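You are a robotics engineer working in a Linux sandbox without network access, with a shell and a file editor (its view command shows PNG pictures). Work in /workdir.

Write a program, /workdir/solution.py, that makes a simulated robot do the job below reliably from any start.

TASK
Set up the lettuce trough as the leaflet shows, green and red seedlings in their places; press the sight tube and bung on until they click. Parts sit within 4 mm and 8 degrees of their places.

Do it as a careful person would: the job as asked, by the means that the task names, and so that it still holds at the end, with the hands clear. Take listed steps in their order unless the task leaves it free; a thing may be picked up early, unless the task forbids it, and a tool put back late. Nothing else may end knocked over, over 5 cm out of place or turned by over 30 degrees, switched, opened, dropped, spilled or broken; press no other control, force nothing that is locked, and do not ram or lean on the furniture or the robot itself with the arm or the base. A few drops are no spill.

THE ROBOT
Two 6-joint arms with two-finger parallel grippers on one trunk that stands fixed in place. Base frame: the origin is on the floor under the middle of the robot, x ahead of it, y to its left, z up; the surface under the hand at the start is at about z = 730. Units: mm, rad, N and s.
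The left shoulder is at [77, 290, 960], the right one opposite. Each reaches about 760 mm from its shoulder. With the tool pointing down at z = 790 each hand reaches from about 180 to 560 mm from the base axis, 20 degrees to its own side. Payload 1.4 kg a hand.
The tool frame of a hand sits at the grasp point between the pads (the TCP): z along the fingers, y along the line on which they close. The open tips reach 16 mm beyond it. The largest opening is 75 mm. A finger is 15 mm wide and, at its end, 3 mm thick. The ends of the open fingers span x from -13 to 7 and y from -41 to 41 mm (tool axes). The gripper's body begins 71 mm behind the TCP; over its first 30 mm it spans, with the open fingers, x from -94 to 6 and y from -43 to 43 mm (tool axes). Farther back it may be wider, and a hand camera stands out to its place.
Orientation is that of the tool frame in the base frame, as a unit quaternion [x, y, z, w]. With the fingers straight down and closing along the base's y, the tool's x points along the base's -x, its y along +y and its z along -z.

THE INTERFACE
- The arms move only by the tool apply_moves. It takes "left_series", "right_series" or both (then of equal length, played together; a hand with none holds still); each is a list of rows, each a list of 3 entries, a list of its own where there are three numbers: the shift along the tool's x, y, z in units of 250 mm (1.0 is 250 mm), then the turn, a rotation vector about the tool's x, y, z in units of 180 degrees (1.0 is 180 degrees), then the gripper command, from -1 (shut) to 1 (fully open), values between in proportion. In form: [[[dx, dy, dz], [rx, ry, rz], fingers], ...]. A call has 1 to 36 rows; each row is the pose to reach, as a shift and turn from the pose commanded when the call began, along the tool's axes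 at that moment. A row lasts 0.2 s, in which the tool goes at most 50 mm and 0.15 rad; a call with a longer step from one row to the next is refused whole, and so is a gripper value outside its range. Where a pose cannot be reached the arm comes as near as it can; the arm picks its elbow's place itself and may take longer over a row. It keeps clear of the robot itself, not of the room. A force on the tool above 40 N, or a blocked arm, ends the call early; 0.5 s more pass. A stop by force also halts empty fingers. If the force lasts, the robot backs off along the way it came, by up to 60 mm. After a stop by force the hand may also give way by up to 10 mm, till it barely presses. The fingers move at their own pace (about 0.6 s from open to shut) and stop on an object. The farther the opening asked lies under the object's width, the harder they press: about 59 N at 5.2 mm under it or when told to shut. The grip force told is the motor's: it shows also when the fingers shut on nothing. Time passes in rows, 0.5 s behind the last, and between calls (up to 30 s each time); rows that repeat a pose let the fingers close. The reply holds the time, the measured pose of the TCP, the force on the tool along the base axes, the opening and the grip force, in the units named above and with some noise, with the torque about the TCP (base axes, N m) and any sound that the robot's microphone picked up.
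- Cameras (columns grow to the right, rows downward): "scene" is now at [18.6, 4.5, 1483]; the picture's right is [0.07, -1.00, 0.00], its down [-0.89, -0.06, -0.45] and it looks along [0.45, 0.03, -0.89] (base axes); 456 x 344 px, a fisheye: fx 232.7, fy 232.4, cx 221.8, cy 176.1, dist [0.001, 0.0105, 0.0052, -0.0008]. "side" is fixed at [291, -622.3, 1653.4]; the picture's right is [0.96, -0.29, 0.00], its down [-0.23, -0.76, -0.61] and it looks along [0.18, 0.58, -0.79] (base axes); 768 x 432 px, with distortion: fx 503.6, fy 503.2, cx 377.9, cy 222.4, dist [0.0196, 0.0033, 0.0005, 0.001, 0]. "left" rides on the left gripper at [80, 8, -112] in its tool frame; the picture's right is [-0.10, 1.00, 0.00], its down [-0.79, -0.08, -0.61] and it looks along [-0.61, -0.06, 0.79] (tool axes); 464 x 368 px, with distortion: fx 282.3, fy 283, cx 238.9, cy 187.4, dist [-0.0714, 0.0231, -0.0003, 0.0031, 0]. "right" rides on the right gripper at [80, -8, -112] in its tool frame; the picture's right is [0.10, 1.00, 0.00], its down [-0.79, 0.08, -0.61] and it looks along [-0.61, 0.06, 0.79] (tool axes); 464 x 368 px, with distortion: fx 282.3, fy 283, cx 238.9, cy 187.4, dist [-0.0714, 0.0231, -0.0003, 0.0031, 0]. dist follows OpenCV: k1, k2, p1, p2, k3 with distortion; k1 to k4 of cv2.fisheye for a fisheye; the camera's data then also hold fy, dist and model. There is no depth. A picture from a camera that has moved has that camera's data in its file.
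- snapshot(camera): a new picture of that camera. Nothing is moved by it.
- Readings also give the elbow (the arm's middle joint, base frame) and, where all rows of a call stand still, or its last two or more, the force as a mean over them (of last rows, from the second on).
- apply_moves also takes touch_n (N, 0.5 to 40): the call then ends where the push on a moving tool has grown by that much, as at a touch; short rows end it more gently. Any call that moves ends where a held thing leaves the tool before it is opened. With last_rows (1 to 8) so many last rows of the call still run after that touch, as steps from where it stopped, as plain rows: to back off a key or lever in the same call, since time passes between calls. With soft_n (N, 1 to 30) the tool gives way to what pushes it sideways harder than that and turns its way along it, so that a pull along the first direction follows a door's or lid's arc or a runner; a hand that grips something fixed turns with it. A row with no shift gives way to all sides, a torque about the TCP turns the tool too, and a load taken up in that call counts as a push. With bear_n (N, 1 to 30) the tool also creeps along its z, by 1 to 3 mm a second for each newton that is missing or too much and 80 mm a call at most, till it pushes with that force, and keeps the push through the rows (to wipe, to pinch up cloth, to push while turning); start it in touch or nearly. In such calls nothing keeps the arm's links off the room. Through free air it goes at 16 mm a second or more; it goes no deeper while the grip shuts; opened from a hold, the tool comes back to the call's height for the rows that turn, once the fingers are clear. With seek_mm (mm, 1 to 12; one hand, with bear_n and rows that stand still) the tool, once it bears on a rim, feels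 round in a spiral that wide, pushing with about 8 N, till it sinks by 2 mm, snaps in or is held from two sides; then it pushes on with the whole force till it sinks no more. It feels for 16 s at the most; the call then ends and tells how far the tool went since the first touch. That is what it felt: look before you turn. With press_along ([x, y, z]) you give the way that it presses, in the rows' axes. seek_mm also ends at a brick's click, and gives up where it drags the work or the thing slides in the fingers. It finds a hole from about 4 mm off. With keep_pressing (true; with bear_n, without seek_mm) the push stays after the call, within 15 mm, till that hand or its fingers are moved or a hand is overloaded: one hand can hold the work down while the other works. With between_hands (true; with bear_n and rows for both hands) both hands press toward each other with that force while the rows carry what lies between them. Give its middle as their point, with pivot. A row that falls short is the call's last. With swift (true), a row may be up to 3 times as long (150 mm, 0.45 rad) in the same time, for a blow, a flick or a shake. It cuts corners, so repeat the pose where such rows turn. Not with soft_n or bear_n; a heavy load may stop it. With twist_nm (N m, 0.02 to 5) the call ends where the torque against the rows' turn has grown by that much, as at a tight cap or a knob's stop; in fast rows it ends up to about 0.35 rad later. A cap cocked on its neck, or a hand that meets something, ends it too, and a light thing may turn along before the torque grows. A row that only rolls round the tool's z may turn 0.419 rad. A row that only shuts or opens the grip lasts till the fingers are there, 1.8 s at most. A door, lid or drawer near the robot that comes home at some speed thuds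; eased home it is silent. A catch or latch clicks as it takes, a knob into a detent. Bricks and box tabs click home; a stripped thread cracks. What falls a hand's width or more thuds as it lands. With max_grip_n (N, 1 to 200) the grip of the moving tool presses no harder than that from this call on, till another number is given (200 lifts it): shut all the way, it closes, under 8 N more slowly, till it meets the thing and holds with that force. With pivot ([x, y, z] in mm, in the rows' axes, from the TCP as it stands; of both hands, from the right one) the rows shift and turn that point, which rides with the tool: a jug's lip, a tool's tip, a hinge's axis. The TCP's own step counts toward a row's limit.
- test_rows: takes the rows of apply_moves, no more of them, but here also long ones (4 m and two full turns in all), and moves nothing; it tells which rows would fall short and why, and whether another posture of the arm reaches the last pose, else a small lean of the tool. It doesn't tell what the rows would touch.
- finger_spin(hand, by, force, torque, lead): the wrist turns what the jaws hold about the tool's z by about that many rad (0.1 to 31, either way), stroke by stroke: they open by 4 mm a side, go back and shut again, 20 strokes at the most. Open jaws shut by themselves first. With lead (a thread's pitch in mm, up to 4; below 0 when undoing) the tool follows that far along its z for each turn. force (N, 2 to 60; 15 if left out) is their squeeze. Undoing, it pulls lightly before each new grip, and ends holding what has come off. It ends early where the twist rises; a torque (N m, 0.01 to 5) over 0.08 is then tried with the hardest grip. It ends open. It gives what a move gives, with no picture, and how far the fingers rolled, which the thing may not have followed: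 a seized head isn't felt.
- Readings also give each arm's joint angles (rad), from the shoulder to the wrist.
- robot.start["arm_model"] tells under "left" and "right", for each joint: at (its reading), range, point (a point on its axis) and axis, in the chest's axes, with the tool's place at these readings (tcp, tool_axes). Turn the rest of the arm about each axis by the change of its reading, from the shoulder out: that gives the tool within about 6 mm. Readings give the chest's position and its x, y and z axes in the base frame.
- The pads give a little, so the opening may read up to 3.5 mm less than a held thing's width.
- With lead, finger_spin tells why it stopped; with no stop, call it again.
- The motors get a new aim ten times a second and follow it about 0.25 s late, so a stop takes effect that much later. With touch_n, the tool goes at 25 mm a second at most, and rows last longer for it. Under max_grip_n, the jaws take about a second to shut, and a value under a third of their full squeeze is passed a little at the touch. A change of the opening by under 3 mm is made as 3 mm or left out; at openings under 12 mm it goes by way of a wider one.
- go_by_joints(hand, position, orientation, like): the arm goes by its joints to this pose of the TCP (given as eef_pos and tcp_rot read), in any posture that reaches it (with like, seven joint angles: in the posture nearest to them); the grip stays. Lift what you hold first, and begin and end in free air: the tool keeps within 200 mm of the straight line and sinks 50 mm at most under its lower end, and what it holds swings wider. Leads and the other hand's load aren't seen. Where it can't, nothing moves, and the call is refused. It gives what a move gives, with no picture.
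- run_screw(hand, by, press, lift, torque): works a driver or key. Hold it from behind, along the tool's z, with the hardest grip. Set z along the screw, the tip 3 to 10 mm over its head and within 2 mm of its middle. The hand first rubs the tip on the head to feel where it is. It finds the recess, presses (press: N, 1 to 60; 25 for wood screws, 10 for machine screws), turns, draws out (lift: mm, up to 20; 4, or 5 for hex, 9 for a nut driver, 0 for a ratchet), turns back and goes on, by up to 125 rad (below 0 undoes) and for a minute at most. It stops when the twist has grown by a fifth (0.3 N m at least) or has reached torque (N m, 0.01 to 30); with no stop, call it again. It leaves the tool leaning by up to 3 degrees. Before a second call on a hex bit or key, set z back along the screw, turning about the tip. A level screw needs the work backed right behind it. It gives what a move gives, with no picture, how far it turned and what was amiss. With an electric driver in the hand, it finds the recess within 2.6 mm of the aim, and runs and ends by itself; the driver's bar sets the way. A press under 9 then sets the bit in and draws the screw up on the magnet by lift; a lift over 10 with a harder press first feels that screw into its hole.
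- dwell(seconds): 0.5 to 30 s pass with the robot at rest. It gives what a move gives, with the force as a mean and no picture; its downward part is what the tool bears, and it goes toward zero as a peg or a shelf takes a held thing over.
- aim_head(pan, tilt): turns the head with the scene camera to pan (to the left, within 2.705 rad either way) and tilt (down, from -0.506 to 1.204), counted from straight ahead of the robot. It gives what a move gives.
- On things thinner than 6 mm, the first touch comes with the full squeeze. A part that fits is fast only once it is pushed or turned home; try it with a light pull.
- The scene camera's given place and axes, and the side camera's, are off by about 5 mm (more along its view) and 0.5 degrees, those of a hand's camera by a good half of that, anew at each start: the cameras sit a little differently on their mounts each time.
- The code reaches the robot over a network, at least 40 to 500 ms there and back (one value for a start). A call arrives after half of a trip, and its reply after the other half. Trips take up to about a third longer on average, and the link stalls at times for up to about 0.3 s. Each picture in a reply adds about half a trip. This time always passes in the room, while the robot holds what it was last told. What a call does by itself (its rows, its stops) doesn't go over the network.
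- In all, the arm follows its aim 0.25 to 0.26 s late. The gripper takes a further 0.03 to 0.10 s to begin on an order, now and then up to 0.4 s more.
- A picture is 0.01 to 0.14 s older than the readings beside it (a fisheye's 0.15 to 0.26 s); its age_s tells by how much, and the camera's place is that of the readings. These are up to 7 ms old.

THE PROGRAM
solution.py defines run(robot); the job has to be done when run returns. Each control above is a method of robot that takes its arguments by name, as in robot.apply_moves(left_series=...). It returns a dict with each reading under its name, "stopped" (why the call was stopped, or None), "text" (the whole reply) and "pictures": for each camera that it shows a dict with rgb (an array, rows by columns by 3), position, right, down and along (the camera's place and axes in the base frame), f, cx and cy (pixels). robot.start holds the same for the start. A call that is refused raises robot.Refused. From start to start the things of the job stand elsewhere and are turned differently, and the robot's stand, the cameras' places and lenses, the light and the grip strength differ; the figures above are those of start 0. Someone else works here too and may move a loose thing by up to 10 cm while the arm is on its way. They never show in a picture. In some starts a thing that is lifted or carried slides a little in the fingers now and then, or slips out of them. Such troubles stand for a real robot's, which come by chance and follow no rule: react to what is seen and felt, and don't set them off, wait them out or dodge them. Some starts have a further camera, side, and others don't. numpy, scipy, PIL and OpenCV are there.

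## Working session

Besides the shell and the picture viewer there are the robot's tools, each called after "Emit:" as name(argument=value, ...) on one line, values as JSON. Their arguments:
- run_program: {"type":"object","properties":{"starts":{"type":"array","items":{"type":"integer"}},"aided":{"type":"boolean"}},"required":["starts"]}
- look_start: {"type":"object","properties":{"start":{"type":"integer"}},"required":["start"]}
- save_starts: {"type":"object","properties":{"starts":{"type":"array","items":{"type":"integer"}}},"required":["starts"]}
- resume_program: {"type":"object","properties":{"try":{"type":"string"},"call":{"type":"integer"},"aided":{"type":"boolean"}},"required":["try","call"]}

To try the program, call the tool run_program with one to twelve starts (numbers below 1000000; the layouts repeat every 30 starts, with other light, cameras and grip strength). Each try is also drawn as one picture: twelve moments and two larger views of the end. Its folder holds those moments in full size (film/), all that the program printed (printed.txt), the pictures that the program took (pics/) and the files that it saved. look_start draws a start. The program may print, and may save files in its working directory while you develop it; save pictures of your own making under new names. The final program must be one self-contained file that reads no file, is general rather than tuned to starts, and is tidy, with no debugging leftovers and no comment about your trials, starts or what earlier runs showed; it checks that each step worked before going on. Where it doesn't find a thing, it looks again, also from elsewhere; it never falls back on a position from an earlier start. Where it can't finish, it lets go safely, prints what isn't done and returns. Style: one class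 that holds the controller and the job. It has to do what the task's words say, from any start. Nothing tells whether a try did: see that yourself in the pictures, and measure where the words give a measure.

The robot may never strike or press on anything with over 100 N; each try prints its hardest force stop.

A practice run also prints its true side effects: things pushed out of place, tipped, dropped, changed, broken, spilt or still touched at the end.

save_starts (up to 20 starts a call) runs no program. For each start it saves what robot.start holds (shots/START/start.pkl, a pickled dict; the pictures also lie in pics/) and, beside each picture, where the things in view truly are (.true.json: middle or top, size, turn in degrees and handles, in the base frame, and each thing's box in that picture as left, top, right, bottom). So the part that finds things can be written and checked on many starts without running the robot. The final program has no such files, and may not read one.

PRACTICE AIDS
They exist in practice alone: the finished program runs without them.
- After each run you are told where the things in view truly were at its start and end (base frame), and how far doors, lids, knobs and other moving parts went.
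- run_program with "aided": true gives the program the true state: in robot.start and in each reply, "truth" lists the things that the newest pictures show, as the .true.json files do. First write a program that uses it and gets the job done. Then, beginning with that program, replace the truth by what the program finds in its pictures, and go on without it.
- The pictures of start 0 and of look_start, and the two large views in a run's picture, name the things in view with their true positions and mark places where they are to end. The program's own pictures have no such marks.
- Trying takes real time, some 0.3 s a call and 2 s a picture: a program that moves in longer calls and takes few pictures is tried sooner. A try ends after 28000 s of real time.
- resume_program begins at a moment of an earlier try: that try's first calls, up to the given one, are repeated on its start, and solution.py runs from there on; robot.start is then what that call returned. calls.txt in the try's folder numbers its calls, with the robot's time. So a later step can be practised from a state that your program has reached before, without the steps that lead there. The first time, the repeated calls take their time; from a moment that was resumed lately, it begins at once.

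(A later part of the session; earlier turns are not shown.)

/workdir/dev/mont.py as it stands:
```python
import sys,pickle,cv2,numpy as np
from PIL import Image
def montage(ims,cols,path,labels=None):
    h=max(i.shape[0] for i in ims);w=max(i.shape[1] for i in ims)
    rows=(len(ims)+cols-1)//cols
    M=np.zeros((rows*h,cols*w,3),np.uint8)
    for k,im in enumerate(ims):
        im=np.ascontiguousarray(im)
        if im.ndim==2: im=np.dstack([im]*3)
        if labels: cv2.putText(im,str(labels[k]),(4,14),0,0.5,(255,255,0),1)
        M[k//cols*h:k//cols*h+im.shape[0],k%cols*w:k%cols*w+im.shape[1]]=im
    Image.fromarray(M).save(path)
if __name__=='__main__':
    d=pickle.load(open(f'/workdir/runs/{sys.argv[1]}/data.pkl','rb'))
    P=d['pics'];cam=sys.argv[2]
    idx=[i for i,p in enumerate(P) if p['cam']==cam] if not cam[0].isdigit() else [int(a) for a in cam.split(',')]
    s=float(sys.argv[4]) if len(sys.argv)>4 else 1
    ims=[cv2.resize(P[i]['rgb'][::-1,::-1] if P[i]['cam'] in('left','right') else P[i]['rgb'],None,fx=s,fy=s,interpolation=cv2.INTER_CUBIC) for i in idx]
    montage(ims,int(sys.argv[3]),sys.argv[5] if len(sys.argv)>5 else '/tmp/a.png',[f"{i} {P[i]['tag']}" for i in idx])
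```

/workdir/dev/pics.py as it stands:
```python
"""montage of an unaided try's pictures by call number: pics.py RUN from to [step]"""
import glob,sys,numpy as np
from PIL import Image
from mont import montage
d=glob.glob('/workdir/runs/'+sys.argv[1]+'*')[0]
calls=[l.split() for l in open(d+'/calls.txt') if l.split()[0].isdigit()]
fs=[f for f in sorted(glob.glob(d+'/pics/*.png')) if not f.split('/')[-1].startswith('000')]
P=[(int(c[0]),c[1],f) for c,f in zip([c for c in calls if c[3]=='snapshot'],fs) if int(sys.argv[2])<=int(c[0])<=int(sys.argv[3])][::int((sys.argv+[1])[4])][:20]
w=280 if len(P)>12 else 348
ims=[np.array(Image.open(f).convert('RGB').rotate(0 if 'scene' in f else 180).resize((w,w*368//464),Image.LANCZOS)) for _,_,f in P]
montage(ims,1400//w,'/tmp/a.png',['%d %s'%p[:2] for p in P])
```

```bash
cd /workdir/dev; cat src/10_geom* | sed -n 1,330p
```

```text
def rot(vector):
    return cv2.Rodrigues(np.asarray(vector, float))[0]


def rotvec(matrix):
    return Rotation.from_matrix(matrix).as_rotvec()


def pose(position=(0, 0, 0), axes=np.eye(3)):
    place = np.eye(4)
    place[:3, :3], place[:3, 3] = axes, position
    return place


def nudge(step):
    return pose(step[:3], rot(step[3:]))


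def inverse(place):
    return pose(-place[:3, :3].T @ place[:3, 3], place[:3, :3].T)


def carry(place, points):
    return np.asarray(points) @ place[:3, :3].T + place[:3, 3]


def raised(place, height):
    return pose([0, 0, height]) @ place


def between(start, end, share):
    turn = rotvec(start[:3, :3].T @ end[:3, :3])
    return pose(start[:3, 3] + share * (end[:3, 3] - start[:3, 3]), start[:3, :3] @ rot(share * turn))


def apart(start, end):
    """Distance and angle between two poses."""
    return np.linalg.norm(end[:3, 3] - start[:3, 3]), np.linalg.norm(rotvec(start[:3, :3].T @ end[:3, :3]))


def lean(place):
    return np.arccos(np.clip(place[2, 2], -1, 1))


def heading(place):
    return np.arctan2(-place[0, 1], place[1, 1])


def hand_axes(yaw, tilt):
    """Tool axes with a level closing line and the fingers leaning ahead by tilt."""
    return rot([0, 0, yaw]) @ rot([0, -tilt, 0]) @ np.diag([-1.0, 1.0, -1.0])


def twists(place):
    """Turns a small step in a frame's own axes into a motion (v, w) that moves a point X by v + w x X."""
    axes = place[:3, :3]
    return np.block([[axes, np.cross(place[:3, 3], axes.T).T], [np.zeros((3, 3)), axes]])


def unit(vectors):
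    return vectors / (np.linalg.norm(vectors, axis=-1, keepdims=True) + 1e-12)


def forward(arm, joints):
    """The tool's pose at these joint angles, with a point on each joint's axis and that axis."""
    link, points, axes = np.eye(4), [], []
    for point, axis, angle in zip(arm.points, arm.axes, joints - arm.at):
        points.append(carry(link, point))
        axes.append(link[:3, :3] @ axis)
        turn = rot(axis * angle)
        link = link @ pose(point - turn @ point, turn)
    return link @ arm.home, np.array(points), np.array(axes)


def backward(arm, goal, joints):
    """Joint angles near the given ones that put the tool at goal, and by how far they miss it."""
    for _ in range(30):
        tool, points, axes = forward(arm, joints)
        error = np.r_[goal[:3, 3] - tool[:3, 3], 200 * rotvec(goal[:3, :3] @ tool[:3, :3].T)]
        if np.abs(error).max() < 0.02:
            break
        slope = np.c_[np.cross(axes, tool[:3, 3] - points), 200 * axes].T
        step = np.linalg.solve(slope.T @ slope + 20 * np.eye(6), slope.T @ error)
        joints = np.clip(joints + step * min(1, 0.3 / np.abs(step).max()), arm.lowest, arm.highest)
    return joints, np.linalg.norm(error)


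def weight_torques(arm, joints):
    """Rough torque of the arm's own weight on each joint, in N m."""
    tool, points, axes = forward(arm, joints)
    middles = np.vstack([points[0], (points[1:4] + points[2:5]) / 2, points[5], points[5] + 50 * tool[:3, 2]])
    weights = np.outer([0, 1.5, 1.0, 0.45, 0.4, 0.6], [0, 0, -9.81e-3])
    return np.array([axes[j] @ np.cross(middles[j:] - points[j], weights[j:]).sum(0) for j in range(6)])


def circle(radius, z, centre=(0, 0), corners=24):
    angles = np.arange(corners) * 2 * np.pi / corners
    radius *= 1 + (np.pi / corners) ** 2 / 3
    return np.c_[centre[0] + radius * np.cos(angles), centre[1] + radius * np.sin(angles), np.full(corners, z)]


def lathe(*profile, centre=(0, 0), corners=24):
    return np.vstack([circle(radius, z, centre, corners) for radius, z in profile])


def lattice(*axes):
    return np.stack(np.meshgrid(*axes, indexing="ij"), -1).reshape(-1, len(axes)).astype(float)


def rectangle(x, y, z):
    return np.array([[x, y, z], [x, -y, z], [-x, -y, z], [-x, y, z]], float)


def solid(points, cue=None, colour=None, hollow=False, clear=False, bare=()):
    """A convex piece. With a cue its outline is looked for, leaving out its bare ends (-1 the foot, 1 the top).

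    A hollow piece neither hides nor blocks; against a clear one the outlines of the others still show.
    """
    hull = ConvexHull(points)
    faces, corner = np.nonzero(hull.neighbors > np.arange(len(hull.simplices))[:, None])
    centre = points.mean(0)
    return Record(points=points, cue=cue, colour=colour, hollow=hollow, clear=clear, centre=centre,
                  radius=np.linalg.norm(points - centre, axis=1).max(),
                  faces=hull.equations, planes=np.unique(hull.equations.round(3), axis=0),
                  middles=points[hull.simplices].mean(1), bare=np.isin(hull.equations[:, 2].round(3), bare),
                  sides=np.c_[faces, hull.neighbors[faces, corner]],
                  starts=points[hull.simplices[faces, (corner + 1) % 3]],
                  ends=points[hull.simplices[faces, (corner + 2) % 3]])


def outside(piece, points):
    """How far points lie outside a solid."""
    return (points @ piece.planes[:, :3].T + piece.planes[:, 3]).max(1)


def rim(points, cue, wall=0.0, wall_weight=0.3):
    """A level edge that runs with the material on its right, above a wall of that height."""
    return Record(starts=points, ends=np.roll(points, -1, 0), cue=cue, wall=wall, wall_weight=wall_weight)


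def shape(solids=(), rims=(), lines=(), slack=0.25, dark=False):
    """Slack is how far the real outline may lie from this one. Dark shapes show no edge against each other."""
    return Record(solids=solids, rims=rims, lines=lines, slack=slack, dark=dark)


def kit_shapes():
    plate = PLATE_TOP - PLATE_BOTTOM
    holes = [circle(22.3, PLATE_TOP, hole) for hole in CUP_HOLES] + [circle(14, PLATE_TOP, FILL_HOLE)]
    tub = np.vstack([rectangle(x - inset, y - inset, z) for x, y in ((79.5, 144.5), (74.5, 149.5))
                     for inset, z in ((2.5, 0), (0, 2.5), (0, RIM_HEIGHT))])
    walls = [lattice((k * 77, k * 80), (-146, 146), (0, RIM_HEIGHT)) for k in (-1, 1)]
    walls += [lattice((-76, 76), (k * 147, k * 150), (0, RIM_HEIGHT)) for k in (-1, 1)]
    return {
        "mat": shape([solid(lattice((-169.5, 169.5), (-429, 429), (-MAT_THICKNESS, 0)), hollow=True)],
                     [rim(rectangle(169.5, 429, 0), COOLER, 2, 0.3)], slack=1.0),
        "trough": shape([solid(tub, PURPLER, SLATE, hollow=True), *map(solid, walls),
                         solid(lathe((18, FLOOR_HEIGHT), (18, RING_HEIGHT), centre=SPIGOT), LIGHTER, hollow=True)],
                        [rim(circle(14, RING_HEIGHT, SPIGOT), LIGHTER, 0, 0)], slack=0.35),
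        "lid": shape([solid(lattice((-82, 82), (-152, 152), (PLATE_BOTTOM, PLATE_TOP))),
                      solid(lattice((-5, 5), (-35, 35), (PLATE_TOP, 33))),
                      solid(lathe((9, PLATE_TOP), (9, SPIGOT_TOP), centre=SPIGOT, corners=12))],
                     [rim(edge, LIGHTER, plate) for edge in holes + [rectangle(82, 152, PLATE_TOP)]]
                     + [rim(circle(5.6, SPIGOT_TOP, SPIGOT), LIGHTER, 0, 0.5)]),
        "float": shape([solid(lathe((11.9, 0), (12.9, 1), (12.9, 29), (10.9, 31)), WARMER, WHITE),
                        solid(lathe((2.9, 31), (2.9, 83.5), (0.8, 87.5), corners=12), REDDER, SCARLET)]),
        "cup": shape([solid(lathe((25.1, CUP_SHOULDER), (25.1, CUP_TOP - 1), (24.1, CUP_TOP)), DARKER, BLACK),
                      solid(lathe((16.8, 0), (21, CUP_SHOULDER)), DARKER, BLACK)], dark=True),
        "seedling": shape([solid(lathe((12.4, 0), (13.2, 1.5), (16, 42), (16, 48), (13, 51)), BROWNER, SOIL),
                           solid(lathe((5, 52), (15, 59), (15, 68), (5, 77), corners=8))], slack=0.4, dark=True),
        "planted": shape([solid(lathe((13.3, 0), (16, 47.5))),
                          solid(lathe((5, 49), (17, 58), (17, 70), (5, 79), corners=8))], dark=True),
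        "bung": shape([solid(lathe((18.1, BUNG_SHOULDER), (18.1, 18), (16.1, 20)), YELLOWER, ORANGE),
                       solid(lathe((13, 0), (13, BUNG_SHOULDER)))]),
        "tube": shape([solid(lathe((12, 39.5), (12, 43), (10.2, 45)), BLUER, BLUE, bare=[-1]),
                       solid(lathe((12.2, 0), (12.2, 6)), BLUER, bare=[-1, 1]),
                       solid(lathe((11.4, 6), (11.4, 39.5)), clear=True)]),
    }


def resting(form, spot, yaw, pitch):
    """The pose of a part that rests on a level surface, with the middle of its first piece over a spot."""
    axes = rot([0, 0, yaw]) @ rot([0, pitch, 0])
    lowest = min((piece.points @ axes[2]).min() for piece in form.solids)
    return pose(spot - np.r_[(axes @ form.solids[0].centre)[:2], lowest], axes)


def finger_points(sign):
    return np.array([[x, sign * y, z] for z, far, thick in FINGER for x in (7, far) for y in (0, thick)])


def hand_cloud(opening):
    """Balls (x, y, z, radius) over a hand's surface; the fingertips, which work close to things, count less."""
    balls = []
    for z in (15, 5, -5, -15, -27, -40, -54):
        far, thick = (np.interp(-z, -FINGER[:, 0], FINGER[:, k]) for k in (1, 2))
        sides = [sign * (opening / 2 + y) for sign in (1, -1) for y in (0, thick)]
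        balls += [[*point, -6 if z > 0 else 0] for point in lattice(np.linspace(7, far, 3), sides, [z])]
    balls += [[*point, 0] for point in lattice((7, -25, -60, -94), np.linspace(-62, 62, 9), (-64, -82, -100))]
    balls += [[-44, 0, z, 40] for z in (-120, -160, -200)] + [[x, 0, -119, 9] for x in range(0, 80, 12)]
    return np.array(balls + [[86, y, -120, 17] for y in (-7, 7)], float)


def outline(form, eye, gap):
    """Points on a shape's outline as seen from eye, about gap (rad) apart, or None if it shows none."""
    pieces = [(line[:-1], line[1:], DARKER, 1.0, 0) for line in form.lines]
    for index, piece in enumerate(form.solids):
        if piece.cue is not None:
            front = ((piece.faces @ np.r_[eye, 1] > 0) & ~piece.bare)[piece.sides]
            border = front[:, 0] != front[:, 1]
            starts, ends = piece.starts[border], piece.ends[border]
            inner = piece.middles[piece.sides[front & border[:, None]]]
            flip = (np.cross(starts - eye, ends - eye) * (inner - eye)).sum(1, keepdims=True) < 0
            pieces.append((np.where(flip, ends, starts), np.where(flip, starts, ends), piece.cue, 1.0, index))
    for index, edge in enumerate(form.rims, len(form.solids)):
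        if eye[2] > edge.starts[0, 2] + 5:
            outward = unit(np.cross([0, 0, 1], edge.ends - edge.starts))
            walled = (outward * unit(eye - edge.starts)).sum(1) > 0.1
            # Close by, the foot of the wall shows as an edge of its own; from afar it blurs with the top.
            close = edge.wall > 0.8 * gap * np.linalg.norm(eye - edge.starts, axis=1).min()
            drop = [0, 0, edge.wall if close else edge.wall / 2]
            pieces.append((edge.starts[~walled], edge.ends[~walled], edge.cue, 1.0, index))
            pieces.append((edge.starts[walled] - drop, edge.ends[walled] - drop, edge.cue, edge.wall_weight, index))
    columns = []
    for starts, ends, cue, weight, index in pieces:
        if len(starts) and weight:
            lengths = np.linalg.norm(unit(starts - eye) - unit(ends - eye), axis=1) + 1e-9
            count = max(4, int(lengths.sum() / gap))
            along = np.interp((np.arange(count) + 0.5) / count * lengths.sum(), np.r_[0, lengths.cumsum()],
                              np.arange(len(lengths) + 1))
            k = along.astype(int)
            columns.append((starts[k] + (along - k)[:, None] * (ends - starts)[k], unit(ends - starts)[k],
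                            np.tile(cue, (count, 1)), np.full(count, weight), np.full(count, index)))
    if not columns:
        return None
    return Record(**dict(zip(("points", "tangents", "cues", "weights", "pieces"), map(np.concatenate, zip(*columns)))))


def subset(edges, keep):
    return Record(**{name: column[keep] for name, column in vars(edges).items()})


def crossed(piece, eye, points, grow, beyond):
    """Which rays from the eye enter a solid, grown by a margin, before they are that far beyond their point."""
    lengths = np.linalg.norm(points - eye, axis=1)
    rays = (points - eye) / lengths[:, None]
    offset = piece.centre - eye
    hit = offset @ offset - (rays @ offset) ** 2 < (piece.radius + grow) ** 2
    if hit.any():
        slopes = rays[hit] @ piece.planes[:, :3].T
        steps = (grow - piece.planes @ np.r_[eye, 1]) / np.where(slopes == 0, 1e-12, slopes)
        enter, leave = np.where(slopes < 0, steps, 0).max(1), np.where(slopes >= 0, steps, 1e9).min(1)
        hit[hit] = (enter < leave) & (enter < lengths[hit] + beyond)
    return hit


def project(picture, points):
    """Pixels of points given in the camera's axes."""
    depth = np.maximum(points[..., 2], 1.0)
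    x, y, d = points[..., 0] / depth, points[..., 1] / depth, picture["dist"]
    r2 = x * x + y * y
    if picture["model"] == "fisheye":
        radius = np.sqrt(r2) + 1e-12
        angle = np.arctan(radius)
        scale = angle * np.polyval([*d[::-1], 1], angle ** 2) / radius
        u, v = x * scale, y * scale
    else:
        scale = 1 + r2 * (d[0] + r2 * (d[1] + r2 * d[4]))
        u = x * scale + 2 * d[2] * x * y + d[3] * (r2 + 2 * x * x)
        v = y * scale + d[2] * (r2 + 2 * y * y) + 2 * d[3] * x * y
    return np.stack([picture["f"] * u + picture["cx"], picture["fy"] * v + picture["cy"]], -1)


def framed(picture, points, border=4):
    pixels = project(picture, points)
    size = np.array(picture["rgb"].shape[1::-1])
    inside = ((pixels > border) & (pixels < size - 1 - border)).all(-1)
    return inside & (points[..., 2] > 25) & (np.hypot(points[..., 0], points[..., 1]) < 1.5 * points[..., 2])


def given_pose(picture):
    axes = np.array([picture["right"], picture["down"], picture["along"]]).T
    return pose(picture["position"], Rotation.from_matrix(axes).as_matrix())


def sample(image, pixels):
    grid = np.atleast_2d(pixels[..., 0]).astype(np.float32), np.atleast_2d(pixels[..., 1]).astype(np.float32)
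    return cv2.remap(image, *grid, cv2.INTER_LINEAR, borderMode=cv2.BORDER_REPLICATE).reshape(*pixels.shape[:-1], -1)


def tone(logs):
    return np.stack([logs.mean(-1), logs[..., 0] - logs[..., 1], logs[..., 2] - logs[..., 1]], -1)


def likeness(tones, colour):
    spread = np.array([0.3, 0.12, 0.15]) + 0.3 * np.abs(colour)
    return np.exp(-0.5 * (((tones - colour) / spread) ** 2).sum(-1))


def contrast(view, pixels, normals, cues, half=1.5):
    """How well the picture shows an edge at these pixels, from -0.3 to 1."""
    step = sample(view.logs, pixels - half * normals) - sample(view.logs, pixels + half * normals)
    return np.clip((step * cues).sum(-1) / 0.25, -0.3, 1)


def find_edges(view, pixels, normals, cues, reach):
    """The offset of the best edge along each normal, within its reach, and that edge's strength."""
    steps = np.arange(-reach.max() - 1.5, reach.max() + 1.6, 0.5)
    line = pixels[:, None] + steps[:, None] * normals[:, None]
    across = (normals[:, ::-1] * [-1, 1])[:, None]
    profile = sum(sample(view.image, line + k * across) for k in (-1, 0, 1)) / 3
    value = (profile * cues[:, None]).sum(2)
    slope = (value[:, :-4] - value[:, 4:] + value[:, 1:-3] - value[:, 3:-1]) / 2
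    strength, steps = slope / (profile.mean(2)[:, 2:-2] + 20), steps[2:-2]
    score = (np.minimum(strength, 0.25) + 0.3 * strength) * np.exp(-0.5 * (steps / reach[:, None]) ** 2)
    peak = (slope[:, 1:-1] >= slope[:, :-2]) & (slope[:, 1:-1] > slope[:, 2:]) & (abs(steps[1:-1]) <= reach[:, None])
    best, rows = np.where(peak, score[:, 1:-1], -1).argmax(1) + 1, np.arange(len(pixels))
    before, top, after = (slope[rows, best + k] for k in (-1, 0, 1))
    offset = steps[best] + 0.5 * np.clip(0.5 * (before - after) / np.minimum(before - 2 * top + after, -1e-6), -1, 1)
    return offset, np.where(peak[rows, best - 1], strength[rows, best], 0)
```

```bash
cd /workdir/dev; python3 pics.py 071_start3005 255 330
```

```text
(no output)
```

View /tmp/a.png

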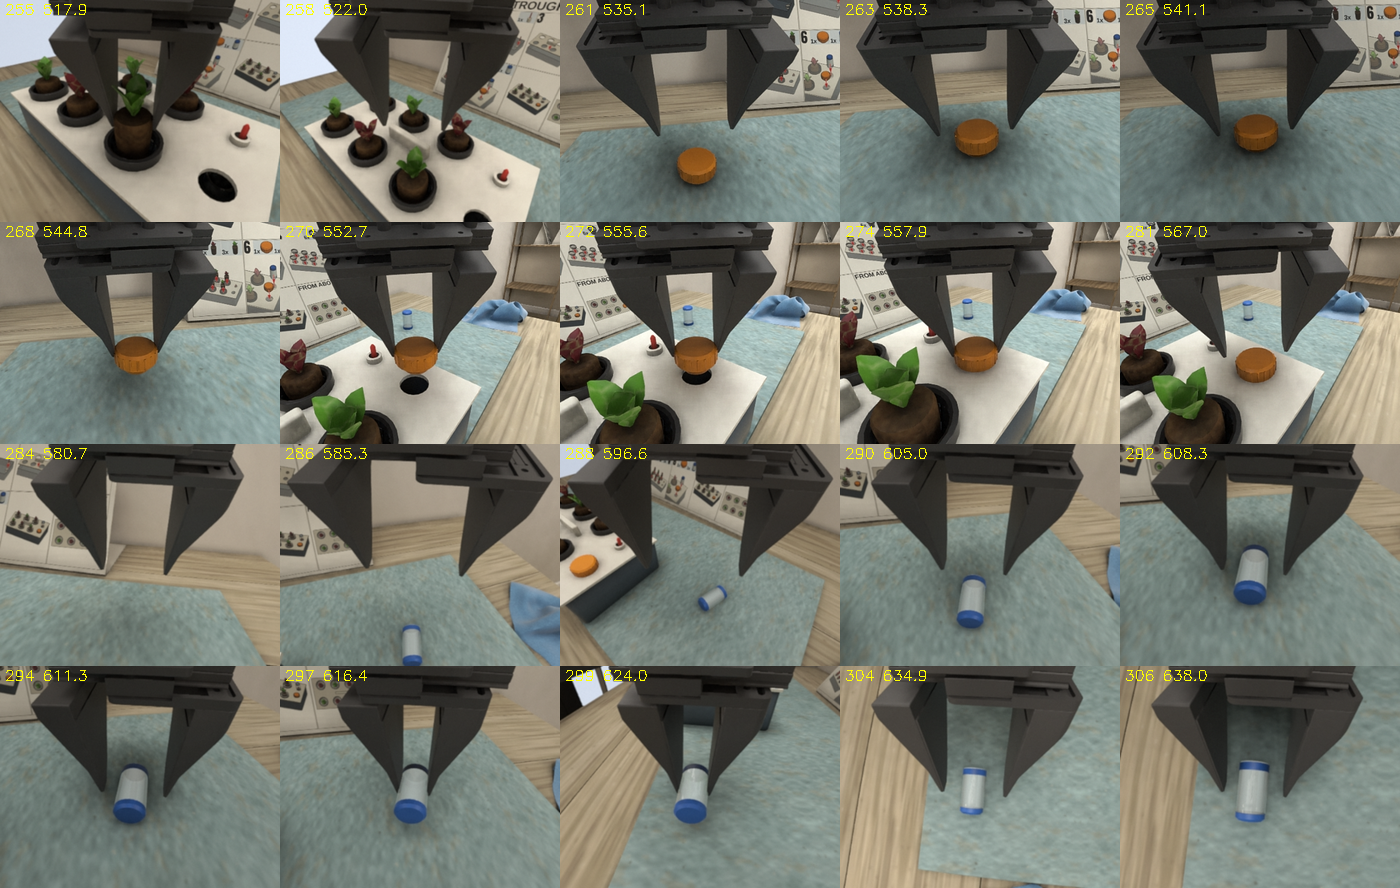

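```bash
cd /workdir/dev; cat replay.py; cat wrap.py; cat knocker.py; cat rs.sh; cat ed.py; ls ../runs/072_start22 | head -60
```

```text
import glob,pickle,sys
from wrap import *
class Replay:
    class Refused(Exception): pass
    def __init__(s,n):
        s.dir=glob.glob(f'/workdir/runs/{n}*')[0];d=pickle.load(open(s.dir+'/log.pkl','rb'));s.start=d['start'];s.log=d['log'];s.k=0
    def __getattr__(s,name):
        def g(**kw):
            n,k,r=s.log[s.k];s.k+=1
            assert n==name,(n,name,s.k);return r
        return g

def load(state,fresh=True):
    j=Job.__new__(Job);vars(j).update(pickle.load(open(glob.glob('/workdir/runs/'+state+'*')[0],'rb')))
    upgrade(j)
    return j
"""development wrapper: logging, overlays, truth comparison"""
import sys,time,pickle,os,traceback
import sol
from sol import *
from PIL import Image
np.set_printoptions(precision=1,suppress=True,linewidth=200)
NAMES={'lettuce trough':'trough','level float':'float','trough lid':'lid','net cup':'cup','sight tube':'tube','filler bung':'bung'}
class Spy:
    def __init__(s,robot,log): s._r=robot;s._log=log;s.start=robot.start;s.Refused=robot.Refused;s.n=0;s.truth=None
    def __getattr__(s,name):
        f=getattr(s._r,name)
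        def g(**kw):
            r=f(**kw);s.n+=1;s._log.append((name,kw,r))
            if 'truth' in r: s.truth=r['truth']
            if name!='snapshot':
                t=[l for l in r['text'].split('\n') if l and not l.startswith(('left','right','chest','head','time','stops so','truth'))]
                if t: print('   #',s.n,'TEXT',t)
            return r
        return g
def overlay(j,v,sc=1.5):
    im=cv2.resize(v.picture['rgb'],None,fx=sc,fy=sc,interpolation=cv2.INTER_CUBIC)
    for p in getattr(v,'parts',[]):
        px,n=j.draw(v,j.place(p.body),p.edges)
        for u,m in zip(px,p.matched):
            if np.abs(u).max()<2000: cv2.circle(im,tuple((((u+.5)*sc-.5)*16).astype(int)),13,(255,255,0) if m else (255,0,255),-1,cv2.LINE_AA,4)
    return im if v.camera.name=='scene' else im[::-1,::-1]
class Mixin:
    quiet=False
    def setup(s):
        os.makedirs('ov',exist_ok=True);s.t0=time.time()
    def say(s,*a): print('#%d t%.0f'%(s.robot.n,s.reading['time']),*a)
    def look(s,camera,*a):
        b0=s.place(camera);before=[t for t in s.things if t.lost]
        v=super().look(camera,*a);b1=s.place(camera)
        Image.fromarray(overlay(s,v)).save('ov/%03d.jpg'%s.robot.n,quality=88)
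        s.say('look',camera.name,'jump',(b1-b0)[:3,3],'%.1f'%np.degrees(apart(b0,b1)[1]),' '.join(f'{p.body.kind[:4]}{len(p.matched)}:{p.match:.2f}' for p in v.parts if p.match<.8 or p.body.parent.side),*['LOST '+t.kind for t in s.things if t.lost and all(t is not b for b in before)],s.compare(v))
        return v
    def compare(s,v):
        T=s.robot.truth
        if not T: return ''
        T=T['things'] if isinstance(T,dict) else T
        tr=[t for t in T if t['name']=='lettuce trough']
        if tr: s.ref=pose(np.array(tr[0]['centre'])-[0,0,34],rot([0,0,np.radians(tr[0]['yaw']+90)]))
        if not hasattr(s,'ref') or s.trough.lost: return ''
        out=''
        for th in s.things:
            if th.parent is s.table and th is not getattr(s,'focus',None) or th.lost or th.parent is not s.table and not th.parent.side and th is not getattr(s,'focus',None): continue
            c=carry(inverse(s.place(s.trough))@s.place(th),[0,0,{'cup':22.5}.get(th.kind,PARTS[th.kind].height/2)])
            m=[(carry(inverse(s.ref),t['centre']),t) for t in T if NAMES.get(t['name'],'seedling' if 'seedling' in t['name'] else '')==th.kind]
            if m:
                b,t=min(m,key=lambda a:np.linalg.norm(a[0]-c));out+=f' | {th.kind} true {b} tilt {t["tilt"]} err {c-b} lean {np.degrees(lean(s.place(th))):.1f}'
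        return out
    def adopt(s,view,thing,support,place):
        r=super().adopt(view,thing,support,place)
        P=s.place(thing) if r else place
        s.say('adopt',thing.kind,P[:3,3],'lean %.0f head %.0f'%(np.degrees(lean(P)),np.degrees(heading(P))),r,*(['ev %d %.2f'%s.evidence(view.parts,thing),'votes %.2f %.2f'%tuple(thing.votes.values()),s.nearest(thing)] if r else []))
        if r and s.robot.n: Image.fromarray(overlay(s,view)).save('ov/%03d.jpg'%s.robot.n,quality=88)
        return r
    def nearest(s,th):
        m=[t for t in s.robot.truth or [] if th.kind in t['name']]
        if not m or th.kind not in PARTS: return ''
        c=carry(s.place(th),[0,0,PARTS[th.kind].height/2]);t=min(m,key=lambda t:np.linalg.norm(c-t['centre']))
        return 'TRUE tilt %d err %s'%(t['tilt'],c-t['centre'])
    odds={};armed=False;dropped=()
    def wake(s):
        if not s.robot.n: super().wake()
    moves={};moved=()
    def dice(s):
        if not hasattr(s,'rng'): s.rng=np.random.default_rng(int(abs(s.reading['left_wrist_force'][0]*1e3+s.state[8]*1e6))%100000)
        return s.rng
    def corrupt(s,thing,key):
        if key in s.moved or s.dice().random()>=s.moves.get(key,0): return
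        s.moved=[*s.moved,key]
        for _ in range(50):
            r=s.rng.uniform(8,90);a=s.rng.uniform(0,6.3)
            d=np.array([r*np.cos(a)*(.3 if thing.form.rims else 1),r*np.sin(a),0]);t=s.rng.normal()*.04
            if thing.form.rims or s.clearance(s.obstacles(thing,s.mat),np.array([[0,0,35,34.]]),pose(d)@s.place(thing))>0: break
        thing.base=pose(d)@thing.base@pose(axes=rot([0,0,t]));s.say('INJECT move',thing.kind,d,'%.1f'%np.degrees(t))
    def install(s,seat,thing):
        s.corrupt(thing,thing.kind);return super().install(seat,thing)
    def fetch(s,arm,thing,*a):
        r=super().fetch(arm,thing,*a)
        if r: s.corrupt(s.trough,'trough_'+thing.kind)
        if s.odds:
            if not hasattr(s,'rng'): s.rng=np.random.default_rng(int(abs(s.reading['left_wrist_force'][0]*1e3+s.state[8]*1e6))%100000)
            s.armed=r and all(thing is not t for t in s.dropped) and s.rng.random()<s.odds.get(thing.kind,0)
        return r
    def send(s,arm,commands,*a,**o):
        if s.armed and arm.held and len(commands)>12:
            s.armed=False;s.dropped=[*s.dropped,arm.held];k=s.rng.integers(2,8)
            steps=[inverse(arm.command)@p for p in commands[:k+2]]
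            rows=[[(st[:3,3]/250).tolist(),(rotvec(st[:3,:3])/np.pi).tolist(),2*(arm.opening if i<k else min(75,arm.width+12))/75-1] for i,st in enumerate(steps)]
            s.note(s.robot.apply_moves(**{arm.side+'_series':rows}));arm.command=commands[k+1]
            if s.reading['stopped']:
                for a in (s.left,s.right): a.command=forward(a,a.joints)[0]
            s.say('INJECT',arm.held.kind,'row',k,s.place(arm.held)[:3,3])
            super().send(arm,[arm.command]*4);return False
        return super().send(arm,commands,*a,**o)
    def plan_righting(s,arm,thing):
        t=time.time();s.focus=thing;r=super().plan_righting(arm,thing)
        d=lambda M:'%s yaw %.0f tilt %.0f'%(M[:3,3],np.degrees(heading(M)),np.degrees(np.arctan2((rot([0,0,-heading(M)])@M[:3,2])[0],-M[2,2])))
        s.say('RIGHT',thing.kind,s.place(thing)[:3,3],'head %.0f'%np.degrees(heading(s.place(thing))),*([None] if r is None else ['span',r[1],'pick',d(s.place(thing)@r[0]),'put',d(r[2]@r[0]),'lean %.0f head %.0f'%(np.degrees(lean(r[2])),np.degrees(heading(r[2])))]),'took %.1f'%(time.time()-t))
        return r
    def settle(s,arm,goal,*a,**k):
        r=super().settle(arm,goal,*a,**k);s.say('settle',arm.side,'off',s.offset(arm,goal),'ang %.1f'%np.degrees(apart(s.place(arm),goal)[1]),'lag',(arm.lag*1000).round().astype(int).tolist());return r
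    def slide(s,arm,goal,*a,**k):
        r=super().slide(arm,goal,*a,**k);s.say('slide',arm.side,'off',s.offset(arm,goal),'F',s.reading[arm.side+'_wrist_force'],'w',arm.width);return r
    def travel(s,arm,goal,*a,**k):
        r=super().travel(arm,goal,*a,**k);s.say('travel',arm.side,goal[:3,3],'off',s.offset(arm,goal),'w',arm.width);return r
    def set_fingers(s,arm,*a,**k):
        r=super().set_fingers(arm,*a,**k);s.say('fingers',a,'w',arm.width,'f',s.reading[arm.side+'_grasp_force']);return r
    def plan_hold(s,arm,thing,*a,**k):
        s.focus=thing;h=super().plan_hold(arm,thing,*a,**k)
        if h is None: s.say('PLAN',thing.kind,None)
        else: M=s.place(thing)@h;s.say('PLAN',thing.kind,s.place(thing)[:3,3],'yaw %.0f tilt %.0f room %.0f'%(np.degrees(heading(M)),180-np.degrees(lean(M)),s.clearance(s.obstacles(thing),hand_cloud(min(75,PARTS[thing.kind].width+24)),M)),'real %.0f'%(time.time()-s.t0))
        return h
    def misfit(s,thing,seat):
        r=super().misfit(thing,seat)
        if getattr(s,'mute',0): return r
        there=inverse(s.seat_place(seat))@s.place(thing);s.say('misfit',thing.kind,there[:3,3],'lean %.1f'%np.degrees(r[2]),'yaw %.1f'%np.degrees(heading(there)) if thing.kind=='lid' else '');return r
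    def leaf_colours(s,view,t):
        r=super().leaf_colours(view,t)
        if t.form is s.shapes['planted']: s.say('leaves',{k:round(float(v),2) for k,v in r.items()})
        return r
    def rub_in(s,*a):
        s.mute=True;super().rub_in(*a);s.mute=False;s.say('rubbed')
    def transfer(s,*a):
        s.mute=False;super().transfer(*a)
    def sweep(s,view,kind,starts,half,stride):
        t=time.time();r=super().sweep(view,kind,starts,half,stride)
        if view.camera is not s.head: s.say('sweep',kind,len(starts),'%.1fs'%(time.time()-t),*['%.2f(%d,%d h%d p%d)'%(a,*P[:2,3],np.degrees(heading(P)),np.degrees(lean(P))) for a,P in r[:5]])
        return r
    def advance(s,seat):
        k=[i for i,x in enumerate(s.seats) if x is seat][0];s.say('==== STEP',k,seat.kind,seat.colour,seat.spot);mark(s,'s%02d_%03d'%(k,s.robot.n))
        s.mute=True;r=super().advance(seat);s.mute=False;s.say('==== END',k,'OK' if seat.thing else 'FAILED' if r else 'FAILED no plan');return r
    def store(s,name='state.pkl'):
        d={k:v for k,v in vars(s).items() if k!='robot'};pickle.dump(d,open(name,'wb'))
class Job(Mixin,TroughJob): pass
def launch(robot,script,state=None):
    log=[];spy=Spy(robot,log);real=sys.stdout;sys.stdout=open('trace.txt','w',buffering=1)
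    if state:
        j=Job.__new__(Job);vars(j).update(pickle.load(open(state,'rb')));j.robot=spy;spy.n=j.calls;upgrade(j)
    else: j=Job(spy)
    j.setup()
    try: script(j)
    except Exception: traceback.print_exc(file=sys.stdout)
    if spy.truth:
        try: spy.snapshot(camera='scene');print('SUM',verdict(spy.truth))
        except Exception: traceback.print_exc(file=sys.stdout)
    pickle.dump(dict(start=dict(robot.start),log=log),open('log.pkl','wb'))
    sys.stdout=real
    print(*[l[:150] for l in open('trace.txt') if 'not done' in l or 'Error' in l or 'trouble' in l or l.startswith('stopped:') or 'SUM' in l][-8:],'real %.0f sim %.0f calls %d'%(time.time()-j.t0,j.reading['time'],spy.n))
def mark(j,name):
    j.calls=j.robot.n;j.store(name+'.pkl');print('MARK',name,'call',j.calls)

def verdict(T):
    by=lambda w:[t for t in T if w in t['name']]
    lid,tr=by('lid')[0],by('lettuce trough')[0];yaw=np.radians((lid['yaw']+tr['yaw'])/2+90)
    ref=inverse(pose(np.array(lid['centre'])-[0,0,16],rot([0,0,yaw])));out=[]
    for w,spots,z in (('float',[SPIGOT],-13),('cup',CUP_HOLES,-2),('red',CUP_HOLES[::2],18),('green',CUP_HOLES[1::2],18),('tube',[SPIGOT],34),('bung',[FILL_HOLE],14)):
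        e=[min(np.linalg.norm(carry(ref,t['centre'])-[*p,z]) for p in spots) for t in by(w)]
        if e: out.append('%s%d %.1f/%d'%(w,len(e),max(e),max(t['tilt'] for t in by(w))))
    return 'lid %.1f/%d '%(np.linalg.norm(np.array(lid['centre'])-tr['centre']-[0,0,43]),lid['tilt'])+' '.join(out)

def upgrade(j):
    j.shapes=kit_shapes()
    for t in j.things:
        if not hasattr(t,'seen'): t.seen=True
        if not hasattr(t,'alarm'): t.alarm=.45
        t.form=j.shapes['planted' if t.kind=='seedling' and t.seated else t.kind]
    for a in (j.left,j.right):
        if not hasattr(a,'origin'): a.origin=None
        if not hasattr(a,'span'): a.span=75
        if not hasattr(a,'sighted'): a.sighted=True
        for f in a.fingers+[a.palm]:
            f.form.shaded=False
            for p in f.form.solids: p.bare=np.zeros(len(p.faces),bool);p.clear=False
    if not hasattr(j,'glance'): j.glance=0.45
    for x in j.seats:
        if not hasattr(x,'tries'): x.tries=0
import sys
sys.path.insert(0,'/workdir/dev')
from wrap import *
from stub_knock import knock
import wrap
class Knocker(wrap.Job):
    knocked=False
    def advance(s,seat):
        if seat.kind=='tube' and not s.knocked:
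            s.knocked=True;thing=s.all_of('tube')[0]
            if not thing.lost and not s.fallen(thing):
                knock(s,thing,s.dice().uniform(-np.pi,np.pi),38);return True
        return super().advance(seat)
def script(j):
    j.__class__=Knocker;j.run()
#!/bin/bash
# rs.sh RUN/STATE 'python statements using j'
f=$(ls /workdir/runs/$1*.pkl)
cat > /workdir/solution.py <<E
import sys
sys.path.insert(0,'/workdir/dev')
from wrap import *
def script(j):
    ${2:-pass}
    j.run()
def run(robot): launch(robot,script,'$f')
E
echo $f
import glob
def sub(a,b,count=1):
    fs=[f for f in glob.glob('/workdir/dev/src/*.py') if a in open(f).read()]
    assert len(fs)==1,(len(fs),a[:80])
    s=open(fs[0]).read();assert count is None or s.count(a)==count,(s.count(a),a[:80])
    open(fs[0],'w').write(s.replace(a,b))
def method(name,text):
    """replace a whole method (or add after the marker)"""
    import re
    for f in glob.glob('/workdir/dev/src/*.py'):
        s=open(f).read();m=re.search(r'^    def %s\(.*?(?=^    def |^    # ----|^def |\Z)'%name,s,re.S|re.M)
        if m: open(f,'w').write(s[:m.start()]+(text.strip('\n')+'\n\n' if text else '')+s[m.end():]);return
    raise KeyError(name)
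def build():
    src=''.join(open(f).read() for f in sorted(glob.glob('/workdir/dev/src/*.py')))
    open('/workdir/dev/sol.py','w').write(src);compile(src,'sol','exec')
def final():
    build();open('/workdir/solution.py','w').write(open('/workdir/dev/sol.py').read().rstrip('\n')+'\n\n\ndef run(robot):\n    TroughJob(robot).run()\n')
calls.txt
film
film.png
log.pkl
ov
pics
printed.txt
s00_019.pkl
s01_035.pkl
s02_072.pkl
s03_089.pkl
s04_105.pkl
s05_119.pkl
s06_133.pkl
s07_147.pkl
s08_161.pkl
s09_179.pkl
s10_194.pkl
s11_209.pkl
s12_224.pkl
s13_239.pkl
s14_254.pkl
s15_289.pkl
s15_301.pkl
s15_313.pkl
s15_327.pkl
s15_345.pkl
s15_386.pkl
s15_432.pkl
solution.py
trace.txt
```

```bash
cd /workdir/dev; cat src/20_filter.py; cat t_cap.py | head -40; cat ov.py
```

```text
class TroughJob:
    """Estimates where everything is, moves the arms and does the job."""

    def __init__(self, robot):
        self.robot = robot
        self.reading = robot.start
        self.state, self.spread = np.zeros(0), np.zeros((0, 0))
        self.shapes = kit_shapes()
        self.table = self.new_body(None, pose([0, 0, TABLE_HEIGHT]), [0, 0, 12, 0, 0, 0])
        self.head = self.new_body(None, np.eye(4), [6, 6, 8, 0.016, 0.012, 0.012], name="scene", mat_tone=None)
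        self.left, self.right = self.new_arm("left", 1), self.new_arm("right", -1)
        self.things = [self.new_thing(kind) for kind in ("trough", "mat")]
        self.things += [self.new_thing(kind) for kind, part in PARTS.items() for _ in range(part.count)]
        self.trough, self.mat, self.lid = (self.all_of(kind)[0] for kind in ("trough", "mat", "lid"))
        self.seats = self.leaflet_steps()
        self.snapped, self.glance = False, 0.45

    def leaflet_steps(self):
        def seat(kind, parent, spot, colour=None):
            return Record(kind=kind, parent=parent, spot=np.array(spot), colour=colour, thing=None, tries=0)
        cup_foot = PLATE_TOP - CUP_SHOULDER
        planting = sorted(zip(CUP_HOLES, PLANTING), key=lambda pair: -pair[0][0] - pair[0][1])
        return [seat("float", self.trough, (*SPIGOT, FLOOR_HEIGHT)), seat("lid", self.trough, (0, 0, LID_SEAT)),
                *[seat("cup", self.lid, (*hole, cup_foot)) for hole in CUP_HOLES[2::-1] + CUP_HOLES[:2:-1]],
                *[seat("seedling", self.lid, (*hole, cup_foot + CUP_FLOOR), colour) for hole, colour in planting],
                seat("bung", self.lid, (*FILL_HOLE, PLATE_TOP - BUNG_SHOULDER)),
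                seat("tube", self.lid, (*SPIGOT, TUBE_SEAT))]

    # ---- The filter: unknowns, and the frames that depend on them

    def allot(self, sigmas):
        slots = np.arange(len(sigmas)) + len(self.state)
        self.state = np.r_[self.state, np.zeros(len(sigmas))]
        self.spread = np.pad(self.spread, (0, len(sigmas)))
        self.spread[slots, slots] = np.square(sigmas)
        return slots

    def new_body(self, parent, base, sigmas, **more):
        """A frame that lies near base in its parent's frame."""
        return Record(key=object(), parent=parent, base=base, slots=self.allot(sigmas), side=None, **more)

    def new_thing(self, kind):
        return self.new_body(self.table, np.eye(4), [0] * 6, kind=kind, form=self.shapes[kind], lost=True,
                             seen=False, sought=False, seated=False, alarm=0.45, votes=dict.fromkeys(LEAVES, 0.0))

    def known(self):
        """The things that aren't lost and don't ride on a lost trough."""
        return [thing for thing in self.things if not thing.lost and not (thing.seated and self.trough.lost)]

    def all_of(self, kind):
        return [thing for thing in self.things if thing.kind == kind]

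    def has_seen(self, kind):
        return any(thing.seen for thing in self.all_of(kind))

    def lose(self, thing):
        thing.form, thing.lost, thing.sought, thing.seated = self.shapes[thing.kind], True, False, False

    def fallen(self, thing):
        return lean(self.place(thing)) > 0.3

    def new_arm(self, side, sign):
        start, model = self.robot.start, self.robot.start["arm_model"][side]
        chest = pose(start["chest position"], Rotation.from_matrix(np.transpose(start["chest axes"])).as_matrix())
        limits, at = np.array(model["range"])[JOINTS], np.array(model["at"])[JOINTS]
        home = chest @ pose(model["tcp"], Rotation.from_matrix(np.transpose(model["tool_axes"])).as_matrix())
        arm = Record(
            side=side, sign=sign, at=at, lowest=limits[:, 0], highest=limits[:, 1], home=home,
            points=carry(chest, np.array(model["point"])[JOINTS]),
            axes=unit(np.array(model["axis"])[JOINTS] @ chest[:3, :3].T),
            joints=at, joints_seen=at, way=np.zeros(6), command=home, opening=WIDEST, held=None, hold=None, origin=None,
            span=WIDEST, width=WIDEST, squeeze=0.0, sighted=False,
            lag=np.array([-FRICTION, FRICTION]), strokes=np.zeros((2, 6)),
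            # Per joint: zero, scale, give under weight, backlash, and what changes with every move.
            joint_errors=np.array([self.allot(np.broadcast_to(sigmas, 6)) for sigmas in (
                0.035, 0.015, [0.003, 0.003, 0.005, 0.01, 0.01, 0.01], 0.003, 0.002)]),
            foot_errors=self.allot([6, 6, 6, 0.01, 0.01, 0.01]), tool_errors=self.allot([2, 2, 2, 0.01, 0.01, 0.01]))
        arm.camera = self.new_body(arm, inverse(home) @ given_pose(start["pictures"][side]),
                                   [3.5, 3.5, 6, 0.004, 0.004, 0.004], name=side, mat_tone=None)
        arm.fingers = [self.new_body(arm, np.eye(4), [0] * 6, kind="finger", sign=k, form=shape(
            [solid(finger_points(k))], lines=[(np.array(FINGER_OUTLINES[-k * sign]) * [1, -sign, 1])[::sign]],
            dark=True))
            for k in (1, -1)]
        arm.palm = self.new_body(arm, np.eye(4), [0] * 6, kind="palm",
                                 form=shape([solid(lattice((-94, 7), (-62, 62), (-130, -63)))]))
        return arm

    def joint_terms(self, arm, joints, way):
        """What each joint error is multiplied by."""
        return np.array([np.ones(6), joints - MID_POSTURE, weight_torques(arm, joints), way, np.ones(6)])

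    def foot(self, arm):
        return pose(arm.points[0]) @ nudge(self.state[arm.foot_errors]) @ pose(-arm.points[0])

    def frame(self, body):
        """The true pose of a body or a hand, and the motion that each unknown gives it."""
        motions = np.zeros((6, len(self.state)))
        if body is None:
            return np.eye(4), motions
        if body.side:
            terms = self.joint_terms(body, body.joints, body.way)
            tool, points, axes = forward(body, body.joints + (terms * self.state[body.joint_errors]).sum(0))
            place = self.foot(body) @ tool @ nudge(self.state[body.tool_errors])
            motions[:, body.joint_errors] = np.c_[np.cross(points, axes), axes].T[:, None] * terms
            motions[:, body.foot_errors] = twists(pose(body.points[0]))
            motions[:, body.tool_errors] = twists(place)
            return place, motions
        place, motions = self.frame(body.parent)
        place = place @ body.base @ nudge(self.state[body.slots])
        motions[:, body.slots] = twists(place)
        return place, motions

    def place(self, body):
        return self.frame(body)[0]

    def loosen(self, body, sigmas, pivot=np.eye(4)):
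        """Adds doubt about a body's place, along and about the axes of a pivot given in its own frame."""
        modes = twists(pivot) * sigmas
        self.spread[np.ix_(body.slots, body.slots)] += modes @ modes.T

    def assume(self, body, parent, place, sigmas, pivot=np.eye(4)):
        """Forgets where a body was and takes it to be near this place, riding on parent."""
        body.parent, body.base = parent, inverse(self.place(parent)) @ place
        self.state[body.slots] = 0
        self.spread[body.slots] = self.spread[:, body.slots] = 0
        self.loosen(body, sigmas, pivot)

    def let_drift(self, arm):
        """The part of an arm's error that no term explains changes as the arm moves."""
        kept = np.exp(-np.linalg.norm(arm.joints - arm.joints_seen) / 0.3)
        slots, arm.joints_seen = arm.joint_errors[-1], arm.joints
        self.state[slots] *= kept
        self.spread[slots] *= kept
        self.spread[:, slots] *= kept
        self.spread[slots, slots] += (1 - kept ** 2) * DRIFT ** 2 + 0.0007 ** 2
        self.spread[arm.tool_errors, arm.tool_errors] += np.square([0.2, 0.2, 0.2, 0.0003, 0.0003, 0.0003])

import glob,sys
from replay import *
import knocker
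from multiprocessing import Pool
cv2.setNumThreads(1)
class One:
    def snapshot(s,camera): return s.r
class B(TroughJob):
    def head_shows(s,t): return True
def faces(j,v,t):
    P=j.place(t);eye=carry(inverse(P),j.place(v.camera)[:3,3]);z=45*(eye[2]>22)
    pts=carry(P,lattice((-4,0,4),(-4,0,4),[z]))
    if not j.in_sight(v,pts,j.screens(v),[t]).all() or v.camera.mat_tone is None: return None
    T=j.tones(v,pts);return z,abs(unit(eye-[0,0,z])[2]),np.linalg.norm(eye),*np.percentile(T[:,2]-T[:,1],[0,50,100])
def one(d):
    out=[]
    for st in glob.glob(d+'/s15_*')[:1]+glob.glob(d+'/s00_*')[:1]:
        try:
            j=B.__new__(B);vars(j).update(pickle.load(open(st,'rb')));upgrade(j)
            L=pickle.load(open(d+'/log.pkl','rb'))['log']
        except Exception as e: continue
        j.robot=One();t=j.all_of('tube')[0]
        for n,kw,r in L[j.calls:j.calls+8]:
            if n=='apply_moves':
                j.note(r)
                if j.right.squeeze>5 or j.left.squeeze>5: break
            elif n=='snapshot' and kw['camera']!='scene':
                j.robot.r=r;v=j.look(getattr(j,kw['camera']).camera);c,m=j.evidence(v.parts,t)
                if not t.lost and c>=8 and m>.55 and not j.fallen(t):
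                    f=faces(j,v,t)
                    if f: out.append((d[14:],m,*f))
    return out
if __name__=='__main__':
    with Pool(2) as p: R=sum(p.map(one,sorted(glob.glob('/workdir/runs/0[4-6]*_start*'))),[])
    A=np.array([r[1:] for r in R]);np.set_printoptions(precision=2);print(len(A));print(np.percentile(A,[0,1,5,50,100],axis=0))
    for r in sorted(R,key=lambda r:r[-2])[:5]: print(r[0],np.array(r[1:]))
    for lo,hi in ((.2,.3),(.3,.35),(.35,.4),(.4,.45),(.45,.5),(.5,.6),(.6,1)):
        k=(A[:,2]>=lo)&(A[:,2]<hi)
        if k.any(): print(lo,k.sum(),np.percentile(A[k,5],[0,10,50]))
import sys,glob,numpy as np
from PIL import Image
from mont import montage
run=glob.glob(f'/workdir/runs/{sys.argv[1]}*')[0]
fs=sorted(glob.glob(run+'/ov/*.jpg'));a=sys.argv[2]
if '-' in a: lo,hi=map(int,a.split('-'));fs=[f for f in fs if lo<=int(f[-7:-4])<=hi]
else: fs=[f for f in fs if int(f[-7:-4]) in list(map(int,a.split(',')))]
fs=fs[:12];cols=2 if len(fs)<=4 else 3 if len(fs)<=9 else 4;sc={2:1,3:.8,4:.62}[cols]
ims=[Image.open(f) for f in fs];ims=[np.array(i.resize((int(i.width*sc),int(i.height*sc)),Image.LANCZOS)) for i in ims]
montage(ims,cols,'/tmp/a.png',[f[-7:-4] for f in fs])
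```

```bash
cd /workdir/dev; cp -r src bak/src_072; diff bak/src_071/35_look.py src/35_look.py; python3 - <<'E'
from ed import *
import shutil
shutil.copy('bak/src_071/35_look.py','src/35_look.py')
E
sed -n '/def look/,/return view/p;/def read_leaves/,/^$/p' src/35_look.py; diff -r bak/src_071 src && echo same as v5
```

```text
67,68c67,68
<             if part.body.kind == "seedling" and part.match > 0.7:
<                 self.read_leaves(view, part.body)
---
>             if part.match > 0.7:
>                 self.read_colours(view, part.body)
106,108c106,127
<     def read_leaves(self, view, seedling):
<         for colour, fit in self.leaf_colours(view, seedling).items():
<             seedling.votes[colour] += fit
---
>     def wrong_way_round(self, view, tube):
>         """Whether the end of the sight tube that faces the camera is blue though it should be open, or the reverse."""
>         eye = carry(inverse(self.place(tube)), self.place(view.camera)[:3, 3])
>         end = PARTS["tube"].height * (eye[2] > 0)
>         points = carry(self.place(tube), lattice((-4, 0, 4), (-4, 0, 4), [end]))
>         # From the side the cap mirrors the room, and along the axis it shows through the open end.
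>         if not 0.45 < abs(unit(eye - [0, 0, end])[2]) < 0.9 or view.camera.mat_tone is None or \
>                 not self.in_sight(view, points, self.screens(view), [tube]).all():
>             return False
>         blue = np.median(self.tones(view, points) @ [0, -1, 1])
>         return blue < 0.2 if end else blue > 0.45
> 
>     def read_colours(self, view, thing):
>         """Adds what the outline can't tell: a seedling's colour, and which end of a loose sight tube is the cap."""
>         if thing.kind == "seedling":
>             for colour, fit in self.leaf_colours(view, thing).items():
>                 thing.votes[colour] += fit
>         elif thing.kind == "tube" and thing.parent is self.table and view.camera is not self.head and \
>                 self.wrong_way_round(view, thing):
>             turned = self.place(thing) @ pose([0, 0, PARTS["tube"].height], rot([np.pi, 0, 0]))
>             self.assume(thing, self.table, turned, [0] * 6)
>             self.unsettle(thing)
180,181c199,200
<         elif thing.kind == "seedling":
<             self.read_leaves(view, thing)
---
>         else:
>             self.read_colours(view, thing)
    def look(self, camera, target=None):
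        """Takes a picture and corrects all estimates; a thing that it shows to be gone is marked as lost."""
        view, arm = self.take(camera), camera.parent
        bodies = self.known()
        if arm and not arm.sighted and not arm.held:
            self.sight_fingers(view)
        if arm and arm.sighted and arm.width > 70:
            bodies += arm.fingers
        saved = self.state.copy(), self.spread.copy()
        view.parts = self.align(view, bodies)
        self.learn_light(view)
        doubtful = [body for body in bodies if self.doubts(view, body)]
        if doubtful:
            self.state, self.spread = saved
            aside = [member for thing in doubtful for member in self.family(thing)]
            view.parts = [part for part in view.parts if part.body in aside]
            view.parts += self.align(view, [body for body in bodies if body not in aside])
        for thing in doubtful:
            if not thing.seated and self.doubts(view, thing):
                self.inspect(view, thing, thing is target)
        for part in view.parts:
            if part.body.kind == "seedling" and part.match > 0.7:
                self.read_leaves(view, part.body)
        return view
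    def read_leaves(self, view, seedling):
        for colour, fit in self.leaf_colours(view, seedling).items():
            seedling.votes[colour] += fit

same as v5
```

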